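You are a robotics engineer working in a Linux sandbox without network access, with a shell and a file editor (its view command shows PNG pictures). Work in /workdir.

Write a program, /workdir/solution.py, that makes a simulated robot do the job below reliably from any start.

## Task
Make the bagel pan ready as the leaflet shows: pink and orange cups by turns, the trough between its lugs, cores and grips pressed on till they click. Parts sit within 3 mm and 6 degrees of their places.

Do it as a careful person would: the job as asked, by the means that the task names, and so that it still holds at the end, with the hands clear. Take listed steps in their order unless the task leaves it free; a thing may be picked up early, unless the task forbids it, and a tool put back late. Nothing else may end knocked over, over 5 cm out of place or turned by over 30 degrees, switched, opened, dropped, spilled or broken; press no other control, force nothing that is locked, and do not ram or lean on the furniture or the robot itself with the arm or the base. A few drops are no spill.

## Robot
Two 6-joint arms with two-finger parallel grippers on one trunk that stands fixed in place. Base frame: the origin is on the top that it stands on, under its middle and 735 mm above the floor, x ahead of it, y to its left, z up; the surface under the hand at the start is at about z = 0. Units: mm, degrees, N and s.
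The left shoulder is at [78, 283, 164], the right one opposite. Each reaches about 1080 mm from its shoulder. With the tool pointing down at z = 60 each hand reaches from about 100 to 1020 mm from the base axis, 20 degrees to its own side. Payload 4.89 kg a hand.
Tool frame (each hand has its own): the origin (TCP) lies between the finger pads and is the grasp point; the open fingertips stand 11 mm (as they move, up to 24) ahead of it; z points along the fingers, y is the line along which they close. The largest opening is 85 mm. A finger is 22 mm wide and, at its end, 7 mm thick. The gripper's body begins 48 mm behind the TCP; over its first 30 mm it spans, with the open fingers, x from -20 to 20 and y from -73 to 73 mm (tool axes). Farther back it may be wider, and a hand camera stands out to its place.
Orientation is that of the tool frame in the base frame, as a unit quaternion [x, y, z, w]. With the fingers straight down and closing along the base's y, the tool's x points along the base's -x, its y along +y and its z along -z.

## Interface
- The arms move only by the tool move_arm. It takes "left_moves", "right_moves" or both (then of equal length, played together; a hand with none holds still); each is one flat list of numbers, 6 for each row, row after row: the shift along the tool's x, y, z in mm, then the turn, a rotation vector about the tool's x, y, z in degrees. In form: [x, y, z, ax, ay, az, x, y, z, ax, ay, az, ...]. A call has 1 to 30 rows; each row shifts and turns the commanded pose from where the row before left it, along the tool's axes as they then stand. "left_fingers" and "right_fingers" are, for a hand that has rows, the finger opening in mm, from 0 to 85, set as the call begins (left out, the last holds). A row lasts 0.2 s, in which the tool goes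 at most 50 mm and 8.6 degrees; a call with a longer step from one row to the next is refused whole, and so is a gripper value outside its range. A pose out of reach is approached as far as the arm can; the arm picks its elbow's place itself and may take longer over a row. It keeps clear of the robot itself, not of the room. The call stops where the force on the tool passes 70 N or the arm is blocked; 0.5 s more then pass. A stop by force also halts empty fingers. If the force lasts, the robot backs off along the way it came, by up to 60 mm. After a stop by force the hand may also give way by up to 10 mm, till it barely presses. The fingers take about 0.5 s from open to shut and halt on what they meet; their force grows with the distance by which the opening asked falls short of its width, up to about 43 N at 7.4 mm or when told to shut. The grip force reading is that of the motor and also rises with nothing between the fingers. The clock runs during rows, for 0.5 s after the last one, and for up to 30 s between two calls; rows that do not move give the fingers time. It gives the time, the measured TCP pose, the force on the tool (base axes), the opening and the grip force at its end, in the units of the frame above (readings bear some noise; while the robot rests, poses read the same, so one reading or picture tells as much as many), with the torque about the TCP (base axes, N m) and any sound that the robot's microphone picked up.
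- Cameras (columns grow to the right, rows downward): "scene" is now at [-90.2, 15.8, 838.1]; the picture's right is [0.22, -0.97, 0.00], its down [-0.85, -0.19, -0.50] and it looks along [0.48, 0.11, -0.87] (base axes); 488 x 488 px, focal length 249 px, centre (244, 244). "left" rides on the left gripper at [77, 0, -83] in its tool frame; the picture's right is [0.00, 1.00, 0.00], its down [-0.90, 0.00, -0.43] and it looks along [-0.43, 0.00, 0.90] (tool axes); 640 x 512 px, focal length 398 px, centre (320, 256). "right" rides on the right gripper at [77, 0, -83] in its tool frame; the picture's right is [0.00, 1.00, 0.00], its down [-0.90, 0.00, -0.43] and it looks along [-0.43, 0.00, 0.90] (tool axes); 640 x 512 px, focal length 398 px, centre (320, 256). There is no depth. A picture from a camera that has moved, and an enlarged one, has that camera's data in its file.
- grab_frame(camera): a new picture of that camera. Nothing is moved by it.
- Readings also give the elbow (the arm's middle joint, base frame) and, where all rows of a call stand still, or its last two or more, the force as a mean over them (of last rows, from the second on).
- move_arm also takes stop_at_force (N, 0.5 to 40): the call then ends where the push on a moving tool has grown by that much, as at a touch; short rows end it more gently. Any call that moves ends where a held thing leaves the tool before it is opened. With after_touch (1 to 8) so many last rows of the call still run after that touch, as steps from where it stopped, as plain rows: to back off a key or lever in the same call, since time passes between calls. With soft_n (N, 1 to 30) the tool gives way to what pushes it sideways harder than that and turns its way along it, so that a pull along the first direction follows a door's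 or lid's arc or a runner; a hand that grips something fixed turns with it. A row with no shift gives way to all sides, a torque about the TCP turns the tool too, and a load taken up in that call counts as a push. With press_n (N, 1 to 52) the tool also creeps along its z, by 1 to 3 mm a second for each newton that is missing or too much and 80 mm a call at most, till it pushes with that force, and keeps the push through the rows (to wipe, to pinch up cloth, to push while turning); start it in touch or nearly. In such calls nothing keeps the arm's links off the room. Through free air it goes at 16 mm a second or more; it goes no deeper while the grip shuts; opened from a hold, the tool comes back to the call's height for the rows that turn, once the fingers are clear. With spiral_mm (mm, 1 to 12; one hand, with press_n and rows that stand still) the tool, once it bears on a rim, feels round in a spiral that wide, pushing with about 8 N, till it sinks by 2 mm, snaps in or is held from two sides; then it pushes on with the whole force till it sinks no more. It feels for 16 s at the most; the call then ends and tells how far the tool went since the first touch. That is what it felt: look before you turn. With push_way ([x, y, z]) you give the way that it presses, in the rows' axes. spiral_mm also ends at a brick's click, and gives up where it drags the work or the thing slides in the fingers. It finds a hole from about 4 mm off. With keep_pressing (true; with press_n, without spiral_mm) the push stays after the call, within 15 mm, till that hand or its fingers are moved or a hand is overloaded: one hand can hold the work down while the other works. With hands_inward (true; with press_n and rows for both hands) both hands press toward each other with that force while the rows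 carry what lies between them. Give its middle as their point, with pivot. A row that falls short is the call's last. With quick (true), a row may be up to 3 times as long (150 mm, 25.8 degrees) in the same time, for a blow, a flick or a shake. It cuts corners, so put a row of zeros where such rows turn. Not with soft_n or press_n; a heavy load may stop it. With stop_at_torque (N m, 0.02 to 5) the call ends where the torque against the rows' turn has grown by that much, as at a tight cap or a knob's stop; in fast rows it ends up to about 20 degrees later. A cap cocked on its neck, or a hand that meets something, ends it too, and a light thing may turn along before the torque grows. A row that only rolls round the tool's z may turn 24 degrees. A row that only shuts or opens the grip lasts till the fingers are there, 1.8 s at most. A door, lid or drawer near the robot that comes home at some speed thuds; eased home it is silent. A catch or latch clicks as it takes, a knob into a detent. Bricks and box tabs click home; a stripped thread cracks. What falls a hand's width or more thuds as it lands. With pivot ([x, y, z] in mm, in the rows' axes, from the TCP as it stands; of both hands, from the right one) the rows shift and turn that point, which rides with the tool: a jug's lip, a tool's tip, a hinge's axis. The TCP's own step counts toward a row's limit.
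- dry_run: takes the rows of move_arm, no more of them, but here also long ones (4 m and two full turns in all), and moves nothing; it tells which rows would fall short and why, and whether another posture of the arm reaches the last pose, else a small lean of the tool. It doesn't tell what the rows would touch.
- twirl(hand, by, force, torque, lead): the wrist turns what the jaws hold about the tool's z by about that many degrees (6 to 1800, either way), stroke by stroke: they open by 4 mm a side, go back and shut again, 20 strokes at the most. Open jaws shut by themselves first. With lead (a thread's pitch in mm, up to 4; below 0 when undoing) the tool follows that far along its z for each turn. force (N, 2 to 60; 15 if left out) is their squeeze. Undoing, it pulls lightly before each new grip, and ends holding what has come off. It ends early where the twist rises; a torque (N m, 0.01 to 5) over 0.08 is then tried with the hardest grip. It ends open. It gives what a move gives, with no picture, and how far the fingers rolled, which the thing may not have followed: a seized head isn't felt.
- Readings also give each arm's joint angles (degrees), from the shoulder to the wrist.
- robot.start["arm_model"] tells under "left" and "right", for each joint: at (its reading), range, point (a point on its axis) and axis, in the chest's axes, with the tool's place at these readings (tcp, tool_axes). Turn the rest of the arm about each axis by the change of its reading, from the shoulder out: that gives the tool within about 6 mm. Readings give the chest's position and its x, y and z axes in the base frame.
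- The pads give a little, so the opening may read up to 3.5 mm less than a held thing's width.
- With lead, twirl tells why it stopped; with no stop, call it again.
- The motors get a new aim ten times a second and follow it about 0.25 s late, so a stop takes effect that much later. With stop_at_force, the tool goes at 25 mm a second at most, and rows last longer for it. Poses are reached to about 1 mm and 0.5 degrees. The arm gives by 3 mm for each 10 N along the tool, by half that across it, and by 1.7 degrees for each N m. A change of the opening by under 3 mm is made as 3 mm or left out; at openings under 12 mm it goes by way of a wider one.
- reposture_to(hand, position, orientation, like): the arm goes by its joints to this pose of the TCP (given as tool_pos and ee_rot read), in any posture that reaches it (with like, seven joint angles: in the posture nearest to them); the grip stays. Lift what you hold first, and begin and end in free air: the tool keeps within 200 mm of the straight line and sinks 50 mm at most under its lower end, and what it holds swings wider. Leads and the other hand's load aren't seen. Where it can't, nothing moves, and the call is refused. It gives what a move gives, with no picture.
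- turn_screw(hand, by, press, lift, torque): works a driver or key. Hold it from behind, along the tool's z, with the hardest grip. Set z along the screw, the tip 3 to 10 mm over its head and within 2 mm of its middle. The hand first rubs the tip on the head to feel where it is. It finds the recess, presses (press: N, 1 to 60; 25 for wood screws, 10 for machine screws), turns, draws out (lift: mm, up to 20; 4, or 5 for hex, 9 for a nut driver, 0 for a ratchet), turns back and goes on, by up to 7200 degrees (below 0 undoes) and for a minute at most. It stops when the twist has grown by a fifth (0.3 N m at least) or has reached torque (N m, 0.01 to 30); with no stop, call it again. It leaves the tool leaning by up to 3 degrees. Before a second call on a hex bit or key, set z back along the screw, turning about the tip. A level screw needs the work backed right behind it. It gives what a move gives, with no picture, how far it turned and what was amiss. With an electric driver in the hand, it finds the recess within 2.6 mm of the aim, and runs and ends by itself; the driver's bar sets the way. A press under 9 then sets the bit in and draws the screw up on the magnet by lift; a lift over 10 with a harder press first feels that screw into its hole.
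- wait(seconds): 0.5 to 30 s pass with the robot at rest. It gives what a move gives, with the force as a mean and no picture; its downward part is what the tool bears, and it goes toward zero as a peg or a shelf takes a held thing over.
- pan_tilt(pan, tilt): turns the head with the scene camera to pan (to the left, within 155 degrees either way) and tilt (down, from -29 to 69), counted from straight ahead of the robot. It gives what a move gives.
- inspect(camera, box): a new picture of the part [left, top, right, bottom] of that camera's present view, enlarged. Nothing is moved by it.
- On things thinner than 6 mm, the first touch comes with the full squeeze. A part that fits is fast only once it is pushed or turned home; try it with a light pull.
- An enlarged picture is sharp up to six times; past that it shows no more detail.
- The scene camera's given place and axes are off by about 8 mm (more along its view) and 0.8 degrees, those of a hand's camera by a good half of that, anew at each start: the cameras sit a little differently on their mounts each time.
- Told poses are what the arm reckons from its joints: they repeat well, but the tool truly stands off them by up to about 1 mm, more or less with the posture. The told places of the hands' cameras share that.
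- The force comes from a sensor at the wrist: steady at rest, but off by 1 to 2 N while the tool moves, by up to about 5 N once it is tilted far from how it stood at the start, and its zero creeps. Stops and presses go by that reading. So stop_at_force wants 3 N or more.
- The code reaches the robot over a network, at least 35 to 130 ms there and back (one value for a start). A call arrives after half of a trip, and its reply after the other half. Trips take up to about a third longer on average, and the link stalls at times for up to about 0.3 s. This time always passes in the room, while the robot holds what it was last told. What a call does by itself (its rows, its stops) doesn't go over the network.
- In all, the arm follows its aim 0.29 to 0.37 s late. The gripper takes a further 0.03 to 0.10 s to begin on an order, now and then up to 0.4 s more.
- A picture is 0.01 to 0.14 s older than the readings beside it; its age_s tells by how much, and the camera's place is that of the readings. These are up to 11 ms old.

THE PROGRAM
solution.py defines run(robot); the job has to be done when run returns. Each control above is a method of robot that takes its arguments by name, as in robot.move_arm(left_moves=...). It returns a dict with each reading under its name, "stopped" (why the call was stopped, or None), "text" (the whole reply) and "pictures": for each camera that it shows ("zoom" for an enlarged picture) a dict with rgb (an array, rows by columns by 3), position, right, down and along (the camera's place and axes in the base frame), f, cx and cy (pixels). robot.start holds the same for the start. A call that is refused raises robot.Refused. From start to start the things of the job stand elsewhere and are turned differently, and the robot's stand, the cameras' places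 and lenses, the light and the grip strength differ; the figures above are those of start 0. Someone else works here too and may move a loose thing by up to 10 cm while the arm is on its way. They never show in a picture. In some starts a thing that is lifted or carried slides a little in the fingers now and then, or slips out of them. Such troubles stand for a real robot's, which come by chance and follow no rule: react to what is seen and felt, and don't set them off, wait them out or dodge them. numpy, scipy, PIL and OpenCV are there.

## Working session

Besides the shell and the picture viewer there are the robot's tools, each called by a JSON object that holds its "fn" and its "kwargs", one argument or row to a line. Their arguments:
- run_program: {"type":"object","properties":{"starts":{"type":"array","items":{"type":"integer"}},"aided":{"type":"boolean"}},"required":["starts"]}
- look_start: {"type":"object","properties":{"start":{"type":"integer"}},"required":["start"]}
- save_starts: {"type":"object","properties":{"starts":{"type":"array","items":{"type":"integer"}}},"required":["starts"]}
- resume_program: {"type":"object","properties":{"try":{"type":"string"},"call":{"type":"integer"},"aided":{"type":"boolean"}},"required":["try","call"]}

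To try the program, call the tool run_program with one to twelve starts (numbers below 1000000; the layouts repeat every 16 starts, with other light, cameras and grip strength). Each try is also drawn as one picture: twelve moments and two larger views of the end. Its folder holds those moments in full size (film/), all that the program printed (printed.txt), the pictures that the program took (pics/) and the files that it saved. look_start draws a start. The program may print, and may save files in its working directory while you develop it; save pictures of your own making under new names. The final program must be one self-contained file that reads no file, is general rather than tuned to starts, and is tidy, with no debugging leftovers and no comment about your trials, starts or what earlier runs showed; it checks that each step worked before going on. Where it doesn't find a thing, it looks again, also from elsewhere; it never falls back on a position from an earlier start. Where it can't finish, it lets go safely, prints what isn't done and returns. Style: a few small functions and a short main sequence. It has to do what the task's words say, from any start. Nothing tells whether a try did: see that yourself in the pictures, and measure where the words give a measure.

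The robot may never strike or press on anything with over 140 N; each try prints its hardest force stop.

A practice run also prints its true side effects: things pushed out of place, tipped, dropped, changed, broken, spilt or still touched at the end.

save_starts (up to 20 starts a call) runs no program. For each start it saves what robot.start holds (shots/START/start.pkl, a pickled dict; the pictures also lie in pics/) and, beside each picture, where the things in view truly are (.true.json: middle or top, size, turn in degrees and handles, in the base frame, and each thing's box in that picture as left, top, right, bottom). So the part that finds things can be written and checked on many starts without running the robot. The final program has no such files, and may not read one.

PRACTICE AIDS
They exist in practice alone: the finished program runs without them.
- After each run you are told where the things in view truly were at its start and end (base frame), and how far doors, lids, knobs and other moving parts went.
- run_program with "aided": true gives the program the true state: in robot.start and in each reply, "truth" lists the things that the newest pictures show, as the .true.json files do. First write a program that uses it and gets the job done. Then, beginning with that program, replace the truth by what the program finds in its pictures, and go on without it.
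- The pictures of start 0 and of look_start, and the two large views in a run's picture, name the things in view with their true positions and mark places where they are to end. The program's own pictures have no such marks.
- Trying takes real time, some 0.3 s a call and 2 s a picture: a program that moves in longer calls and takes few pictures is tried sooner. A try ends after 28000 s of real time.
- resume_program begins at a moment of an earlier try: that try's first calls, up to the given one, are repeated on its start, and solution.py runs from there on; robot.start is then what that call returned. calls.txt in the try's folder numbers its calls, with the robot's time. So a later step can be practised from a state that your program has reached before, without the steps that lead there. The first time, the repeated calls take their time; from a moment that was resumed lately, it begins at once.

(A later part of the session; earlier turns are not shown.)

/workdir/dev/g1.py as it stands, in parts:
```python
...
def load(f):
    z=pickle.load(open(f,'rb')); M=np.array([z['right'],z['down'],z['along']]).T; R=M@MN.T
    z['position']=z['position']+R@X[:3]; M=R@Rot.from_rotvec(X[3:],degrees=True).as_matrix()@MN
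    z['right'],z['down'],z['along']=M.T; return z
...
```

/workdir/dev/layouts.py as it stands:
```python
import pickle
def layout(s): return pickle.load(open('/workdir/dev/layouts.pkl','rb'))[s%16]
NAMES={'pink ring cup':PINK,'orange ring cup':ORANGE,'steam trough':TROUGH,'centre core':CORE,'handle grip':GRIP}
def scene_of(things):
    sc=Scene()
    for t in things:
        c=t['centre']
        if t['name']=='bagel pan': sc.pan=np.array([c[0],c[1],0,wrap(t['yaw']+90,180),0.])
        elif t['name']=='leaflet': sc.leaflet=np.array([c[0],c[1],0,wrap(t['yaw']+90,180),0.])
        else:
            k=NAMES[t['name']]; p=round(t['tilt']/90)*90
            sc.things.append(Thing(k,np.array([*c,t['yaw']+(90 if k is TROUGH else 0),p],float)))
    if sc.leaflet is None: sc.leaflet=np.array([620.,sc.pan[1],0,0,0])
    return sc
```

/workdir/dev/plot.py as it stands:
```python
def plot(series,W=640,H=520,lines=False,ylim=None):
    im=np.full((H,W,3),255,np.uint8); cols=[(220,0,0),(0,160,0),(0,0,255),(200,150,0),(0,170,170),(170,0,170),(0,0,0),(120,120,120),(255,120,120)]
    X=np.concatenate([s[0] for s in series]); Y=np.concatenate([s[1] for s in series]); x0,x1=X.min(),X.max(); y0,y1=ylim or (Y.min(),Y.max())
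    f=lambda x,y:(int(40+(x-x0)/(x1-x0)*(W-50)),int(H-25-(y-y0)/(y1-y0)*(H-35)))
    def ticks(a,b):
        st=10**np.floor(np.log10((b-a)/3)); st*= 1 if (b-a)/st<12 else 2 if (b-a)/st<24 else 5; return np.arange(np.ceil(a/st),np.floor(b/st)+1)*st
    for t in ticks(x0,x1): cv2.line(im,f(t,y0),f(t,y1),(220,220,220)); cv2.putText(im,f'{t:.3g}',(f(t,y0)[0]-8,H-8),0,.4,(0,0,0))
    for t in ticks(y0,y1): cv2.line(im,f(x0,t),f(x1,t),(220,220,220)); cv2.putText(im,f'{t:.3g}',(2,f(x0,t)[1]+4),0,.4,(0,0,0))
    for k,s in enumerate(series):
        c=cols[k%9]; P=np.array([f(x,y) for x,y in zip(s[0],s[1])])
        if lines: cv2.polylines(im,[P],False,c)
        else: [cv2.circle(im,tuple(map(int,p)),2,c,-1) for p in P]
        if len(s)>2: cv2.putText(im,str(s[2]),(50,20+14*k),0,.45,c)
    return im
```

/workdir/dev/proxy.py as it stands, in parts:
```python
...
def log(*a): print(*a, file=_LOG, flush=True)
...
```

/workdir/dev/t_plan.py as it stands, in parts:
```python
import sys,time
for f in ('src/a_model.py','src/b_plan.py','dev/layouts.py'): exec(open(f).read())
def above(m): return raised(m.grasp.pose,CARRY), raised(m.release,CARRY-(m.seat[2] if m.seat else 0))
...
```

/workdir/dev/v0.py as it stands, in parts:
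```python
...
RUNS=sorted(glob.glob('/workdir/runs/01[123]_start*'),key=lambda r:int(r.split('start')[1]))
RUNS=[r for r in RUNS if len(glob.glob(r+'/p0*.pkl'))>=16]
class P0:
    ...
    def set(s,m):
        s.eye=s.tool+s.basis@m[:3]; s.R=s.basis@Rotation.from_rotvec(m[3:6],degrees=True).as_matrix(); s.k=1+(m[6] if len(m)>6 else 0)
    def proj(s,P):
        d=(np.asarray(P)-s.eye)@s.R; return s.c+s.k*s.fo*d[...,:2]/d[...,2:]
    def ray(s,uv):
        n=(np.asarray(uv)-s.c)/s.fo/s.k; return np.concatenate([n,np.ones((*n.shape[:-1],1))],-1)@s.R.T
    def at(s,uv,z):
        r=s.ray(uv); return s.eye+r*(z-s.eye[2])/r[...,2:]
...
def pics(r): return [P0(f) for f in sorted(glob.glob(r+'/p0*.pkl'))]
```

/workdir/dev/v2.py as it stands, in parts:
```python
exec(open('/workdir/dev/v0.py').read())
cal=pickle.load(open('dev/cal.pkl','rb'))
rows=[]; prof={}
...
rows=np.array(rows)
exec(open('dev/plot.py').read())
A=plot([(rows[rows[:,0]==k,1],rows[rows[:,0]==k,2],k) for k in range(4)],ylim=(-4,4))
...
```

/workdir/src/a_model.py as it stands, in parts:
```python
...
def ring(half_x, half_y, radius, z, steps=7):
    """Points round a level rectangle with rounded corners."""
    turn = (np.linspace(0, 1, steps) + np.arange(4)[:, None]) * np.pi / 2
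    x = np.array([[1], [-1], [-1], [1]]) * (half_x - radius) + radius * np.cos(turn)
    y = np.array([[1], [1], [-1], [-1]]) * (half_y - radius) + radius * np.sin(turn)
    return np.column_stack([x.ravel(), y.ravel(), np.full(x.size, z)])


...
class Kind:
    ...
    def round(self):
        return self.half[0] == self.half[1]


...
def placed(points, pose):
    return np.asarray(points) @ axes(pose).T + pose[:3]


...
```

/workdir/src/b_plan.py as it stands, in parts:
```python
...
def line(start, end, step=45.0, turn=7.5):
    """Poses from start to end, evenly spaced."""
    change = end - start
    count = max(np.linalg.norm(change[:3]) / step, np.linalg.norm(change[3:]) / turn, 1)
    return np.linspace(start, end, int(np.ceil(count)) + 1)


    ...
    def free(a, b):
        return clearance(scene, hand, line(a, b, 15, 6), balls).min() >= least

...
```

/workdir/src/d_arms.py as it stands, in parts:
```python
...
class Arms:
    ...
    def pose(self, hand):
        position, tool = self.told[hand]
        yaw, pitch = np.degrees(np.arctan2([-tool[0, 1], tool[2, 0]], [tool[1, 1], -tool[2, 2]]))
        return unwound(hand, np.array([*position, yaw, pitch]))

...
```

View /workdir/pics/a.png

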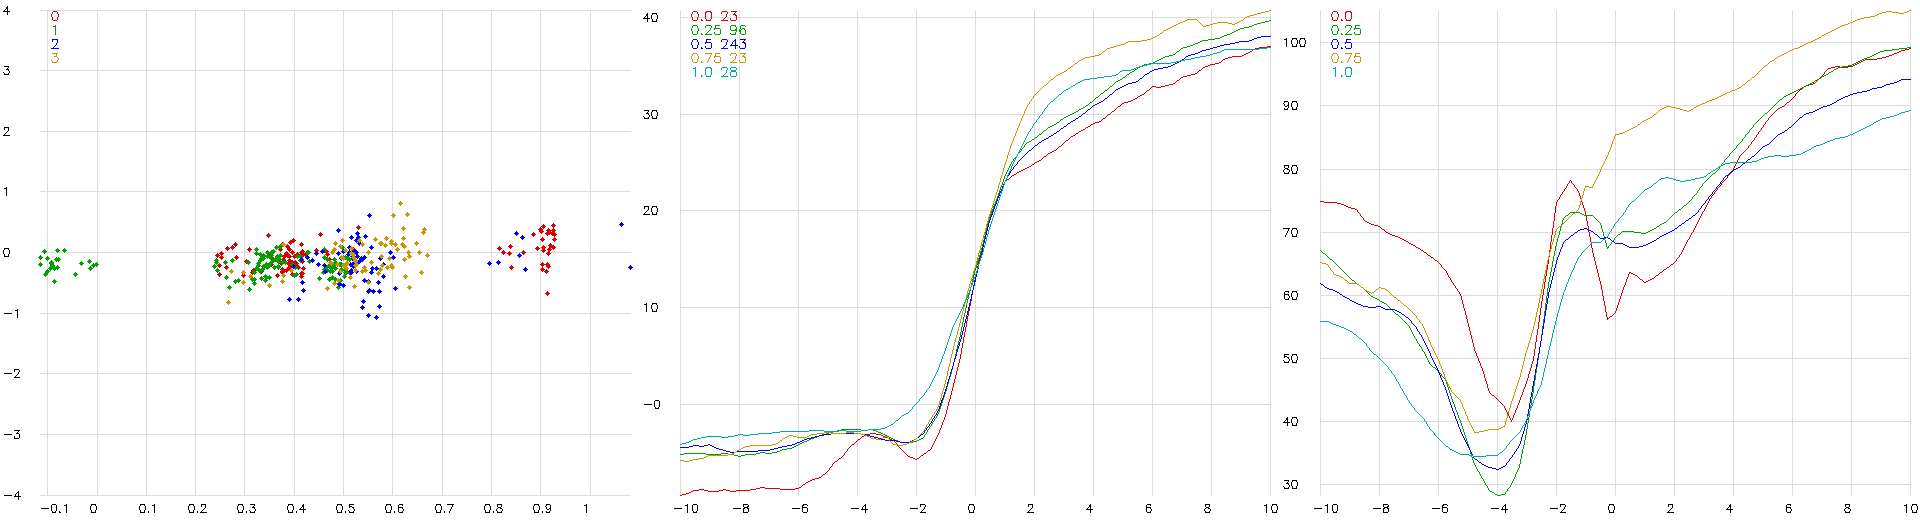

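```bash
cd /workdir && cat > dev/v3.py <<'EOF'
exec(open('/workdir/dev/v0.py').read()); exec(open('dev/layouts.py').read()); exec(open('dev/plot.py').read())
cal=pickle.load(open('dev/cal.pkl','rb'))
data={}; woods=[]
rng=np.random.default_rng(0)
def hullmask(p,P):
    m=np.zeros((512,640),np.uint8); d=(P-p.eye)@p.R
    if d[:,2].min()<30: return m>0
    cv2.fillConvexPoly(m,cv2.convexHull(np.round(p.proj(P)-.5).astype(np.int32)),1); return m>0
U=np.stack(np.meshgrid(np.arange(640)+.5,np.arange(512)+.5),-1)
for r in RUNS:
    sc=scene_of(layout(int(r.split('start')[1])))
    for p in pics(r):
        p.set(cal[r,p.d['hand']][:6]); rgb=cv2.GaussianBlur(p.rgb,(0,0),1.0)+4
        L=np.log(rgb); ch=np.stack([L[...,0]-L[...,1],L[...,2]-L[...,1],L[...,1]],-1)
        w=(abs(ch[...,0]-.2)<.15)&(abs(ch[...,1]+.38)<.2); ref=np.median(ch[w],0); woods.append([*ref,w.mean()]); ch=ch-ref
        W=p.at(U,0); free=np.ones((512,640),bool); free[325:]=0
        rays=p.ray(U[::4,::4]); rays/=np.linalg.norm(rays,axis=-1,keepdims=True); B=p.d['screens']; c=B[:,:3]-p.eye; t=rays@c.T
        hid=((t>0)&((c*c).sum(1)-t*t<(B[:,3]*1.2)**2)&((c*c).sum(1)>(B[:,3]*1.2)**2+900)).any(-1); free&=~np.repeat(np.repeat(hid,4,0),4,1)
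        free&=~hullmask(p,placed([[x,y,z] for x,z in((-105,0),(100,0),(0,275)) for y in(-220,220)],sc.leaflet))
        rest=free&(W[...,0]>0)&(W[...,0]<680)&(abs(W[...,1])<550)
        for name,P in [(t.kind.name,placed(t.kind.outline,t.pose)) for t in sc.things]+[('pan',placed(ring(104,145,18,10),sc.pan))]:
            m=hullmask(p,P); rest&=cv2.dilate(m.astype(np.uint8),np.ones((9,9)))==0
            m=(cv2.erode(m.astype(np.uint8),np.ones((5,5)))>0)&free
            if m.sum()>20: data.setdefault(name,[]).append(ch[m][rng.integers(m.sum(),size=30)])
        rest&=~hullmask(p,placed(ring(110,170,18,20),sc.pan))
        if rest.sum()>100: data.setdefault('wood',[]).append(ch[rest][rng.integers(rest.sum(),size=100)])
data={k:np.vstack(v) for k,v in data.items()}; pickle.dump(data,open('dev/col.pkl','wb'))
print(np.percentile(woods,[0,5,50,95,100],axis=0))
for k,v in data.items(): print(k,len(v),np.percentile(v,[2,10,50,90,98],axis=0).T.round(2).tolist())
S=[(k,v[rng.integers(len(v),size=1200)]) for k,v in data.items()]
Image.fromarray(np.hstack([plot([(v[:,0],v[:,1],k) for k,v in S],900,800),plot([(v[:,1]-v[:,0],v[:,2],k) for k,v in S if k in('wood','core','pan','trough')],900,800)])).save('pics/a.png')
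EOF
python dev/v3.py
```

```text
[[ 0.08 -0.31  4.22  0.13]
 [ 0.09 -0.3   4.37  0.22]
 [ 0.16 -0.26  4.63  0.43]
 [ 0.2  -0.2   4.86  0.75]
 [ 0.21 -0.19  4.99  0.83]]
orange cup 5760 [[0.31, 0.52, 0.68, 0.86, 0.92], [-1.25, -0.93, -0.37, -0.08, 0.03], [-1.27, -1.0, -0.63, -0.17, 0.03]]
pink cup 6240 [[0.17, 0.27, 0.36, 0.44, 0.48], [0.23, 0.41, 0.51, 0.57, 0.59], [-1.05, -0.78, -0.34, 0.08, 0.29]]
pan 7440 [[-0.23, -0.21, -0.18, -0.16, -0.14], [0.24, 0.26, 0.29, 0.31, 0.33], [-0.94, -0.66, -0.34, 0.03, 0.22]]
wood 28800 [[-0.16, -0.03, -0.0, 0.02, 0.05], [-0.05, -0.03, 0.0, 0.06, 0.21], [-0.49, -0.21, 0.03, 0.25, 0.44]]
core 11940 [[-0.17, -0.15, -0.13, -0.09, -0.06], [0.07, 0.1, 0.15, 0.18, 0.2], [-0.25, -0.01, 0.49, 0.72, 0.87]]
trough 2250 [[-0.25, -0.23, -0.19, -0.16, -0.09], [0.15, 0.23, 0.26, 0.3, 0.32], [-0.44, -0.23, 0.16, 0.61, 0.83]]
grip 2790 [[-1.08, -1.04, -0.96, -0.71, -0.3], [0.11, 0.17, 0.21, 0.23, 0.24], [-0.68, -0.43, 0.1, 0.3, 0.58]]
```

View /workdir/pics/a.png

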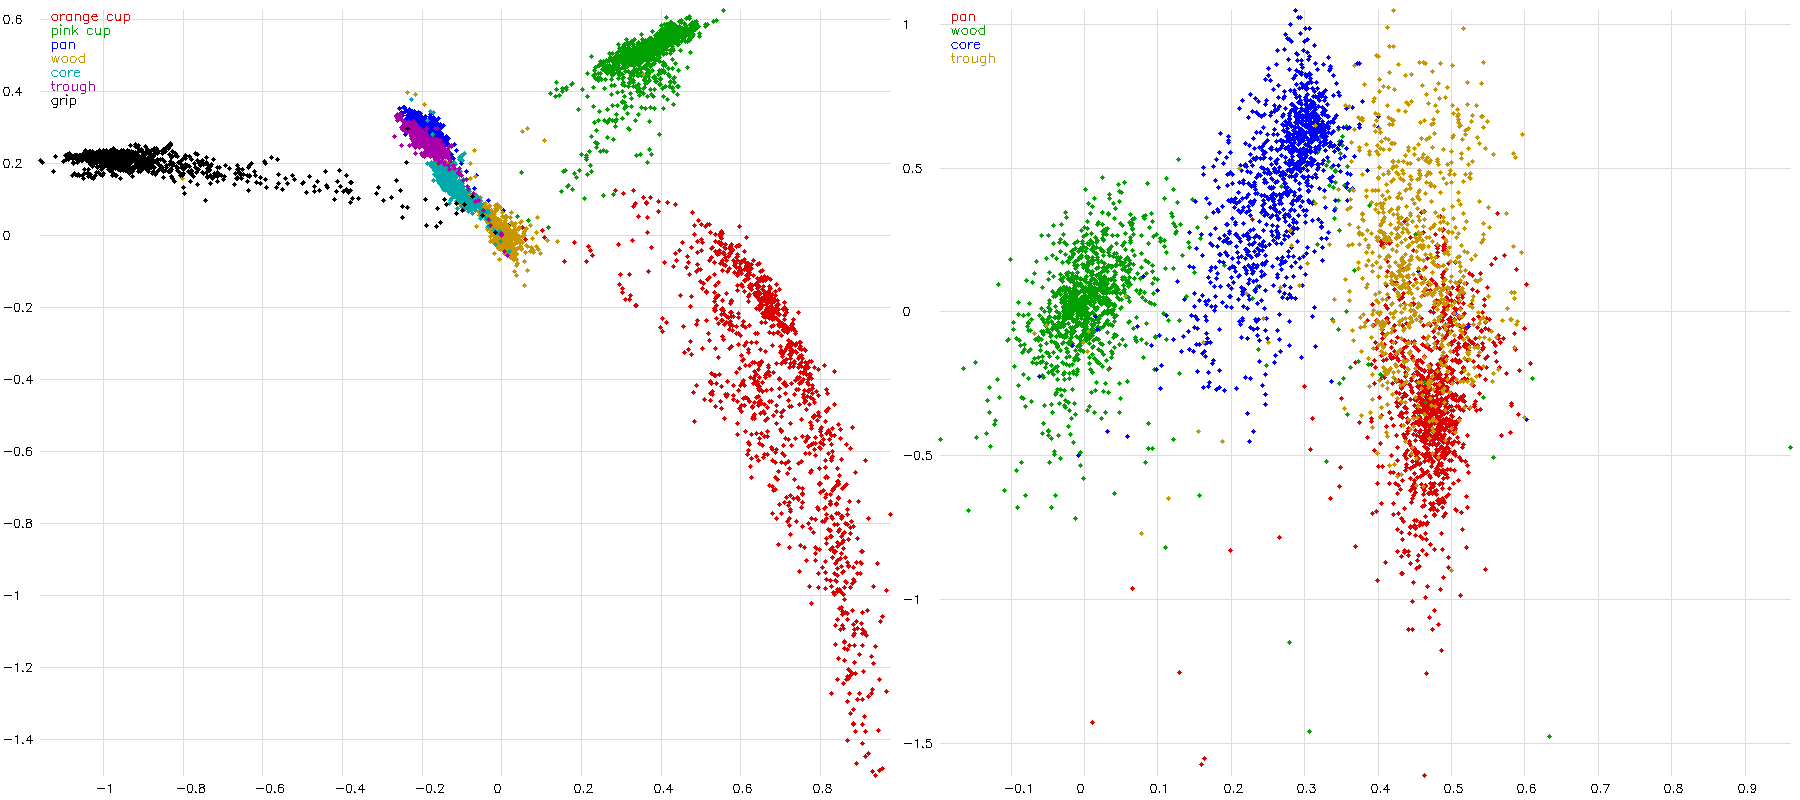

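```bash
cd /workdir && python - <<'EOF'
exec(open('/workdir/dev/v0.py').read()); exec(open('dev/layouts.py').read())
for s in range(16):
    sc=scene_of(layout(s)); print(s,sc.pan[[0,1,3]],sc.leaflet[[0,1,3]],[(t.kind.name,t.pose[4]) for t in sc.things if t.pose[4]])
P=np.array([t.pose[:2] for s in range(16) for t in scene_of(layout(s)).things]); print(P.min(0),P.max(0))
im=np.full((900,1400,3),255,np.uint8)
for s in range(16):
    for t in scene_of(layout(s)).things: cv2.circle(im,(int(700-t.pose[1]),int(750-t.pose[0])),4,{'core':(0,0,0),'grip':(0,170,170),'trough':(0,0,255)}.get(t.kind.name,(255,0,0)),-1)
for x in range(-100,800,100): cv2.line(im,(0,750-x),(1400,750-x),(200,200,200)); cv2.putText(im,str(x),(0,750-x),0,.5,(0,0,0))
for x in range(-600,700,100): cv2.line(im,(700-x,0),(700-x,900),(200,200,200)); cv2.putText(im,str(x),(700-x,15),0,.5,(0,0,0))
Image.fromarray(im).save('pics/a.png')
EOF
ls runs/005_start1 runs/008_start0 runs/009_start0 runs/010_start0 | tr '\n' ' '
```

```text
0 [328. 120.   1.] [622. 121.  -5.] [('core', np.float64(90.0))]
1 [327. -31.   5.] [624. -39.  -5.] [('core', np.float64(90.0)), ('core', np.float64(90.0)), ('grip', np.float64(90.0))]
2 [235.  30. -78.] [588.   0.   0.] [('grip', np.float64(90.0)), ('core', np.float64(90.0))]
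3 [238.   3.   2.] [469.  42.   0.] [('core', np.float64(90.0)), ('core', np.float64(90.0)), ('core', np.float64(90.0)), ('core', np.float64(90.0))]
4 [322.  64.  10.] [610.  79.   1.] [('core', np.float64(90.0))]
5 [277. -45.   4.] [592. -27.   1.] [('core', np.float64(90.0))]
6 [364. 105.  10.] [635. 144.   0.] [('core', np.float64(90.0)), ('core', np.float64(90.0))]
7 [394.  45.   3.] [618.  92.   0.] [('core', np.float64(90.0)), ('core', np.float64(90.0)), ('grip', np.float64(90.0))]
8 [341.  11.   0.] [644.   6.   1.] [('core', np.float64(90.0)), ('grip', np.float64(90.0))]
9 [274. 105.   9.] [595. 177.   1.] [('core', np.float64(90.0)), ('core', np.float64(90.0)), ('grip', np.float64(90.0))]
10 [326.  51. -28.] [632. 100.   0.] [('core', np.float64(90.0))]
11 [200. -46.   0.] [542.  -5.   1.] [('core', np.float64(90.0)), ('grip', np.float64(90.0)), ('core', np.float64(90.0))]
12 [215.  83.   2.] [516. 116.   1.] [('core', np.float64(90.0)), ('core', np.float64(90.0))]
13 [322. 104. -36.] [634. 108.  -4.] [('core', np.float64(90.0))]
14 [330. -56. -34.] [623. -21.  -1.] [('grip', np.float64(90.0))]
15 [380. -27.  -2.] [621. -11.  -4.] [('core', np.float64(90.0)), ('core', np.float64(90.0)), ('grip', np.float64(90.0))]
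[  -4. -429.] [600. 471.]
runs/005_start1: c0.pkl c0.png c0z.pkl c0z.png c1.pkl c1.png c1z.pkl c1z.png c2.pkl c2.png c2z.pkl c2z.png calls.txt film film.png fing.pkl fing.png g0.pkl g0.png g0z.pkl g0z.png g1.pkl g1.png g1z.pkl g1z.png g2.pkl g2.png g2z.pkl g2z.png g3.pkl g3.png g3z.pkl g3z.png h.pkl h.png h0z.pkl h0z.png h1z.pkl h1z.png h2z.pkl h2z.png h3z.pkl h3z.png h4z.pkl h4z.png log.txt pics printed.txt solution.py  runs/008_start0: calls.txt core_done.pkl core_done.png core_hover.pkl core_hover.png core_hoverz.pkl core_hoverz.png core_look.pkl core_look.png cup_done.pkl cup_done.png cup_hover.pkl cup_hover.png cup_look.pkl cup_look.png film film.png grip_done.pkl grip_done.png grip_hover.pkl grip_hover.png grip_look.pkl grip_look.png log.txt pics printed.txt solution.py trough_done.pkl trough_done.png trough_hover.pkl trough_hover.png trough_look.pkl trough_look.png  runs/009_start0: calls.txt core_done.pkl core_done.png core_hover.pkl core_hover.png core_look.pkl core_look.png core_spiral.pkl core_spiral.png cup_done.pkl cup_done.png cup_hover.pkl cup_hover.png cup_look.pkl cup_look.png film film.png grip_done.pkl grip_done.png grip_look.pkl grip_look.png log.txt pics printed.txt solution.py trough_look.pkl trough_look.png  runs/010_start0: calls.txt cup_done.pkl cup_done.png cup_hover.pkl cup_hover.png cup_hover0.pkl cup_hover0.png cup_look.pkl cup_look.png film film.png grip_done.pkl grip_done.png grip_look.pkl grip_look.png log.txt pics printed.txt solution.py trough_look.pkl trough_look.png 
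```

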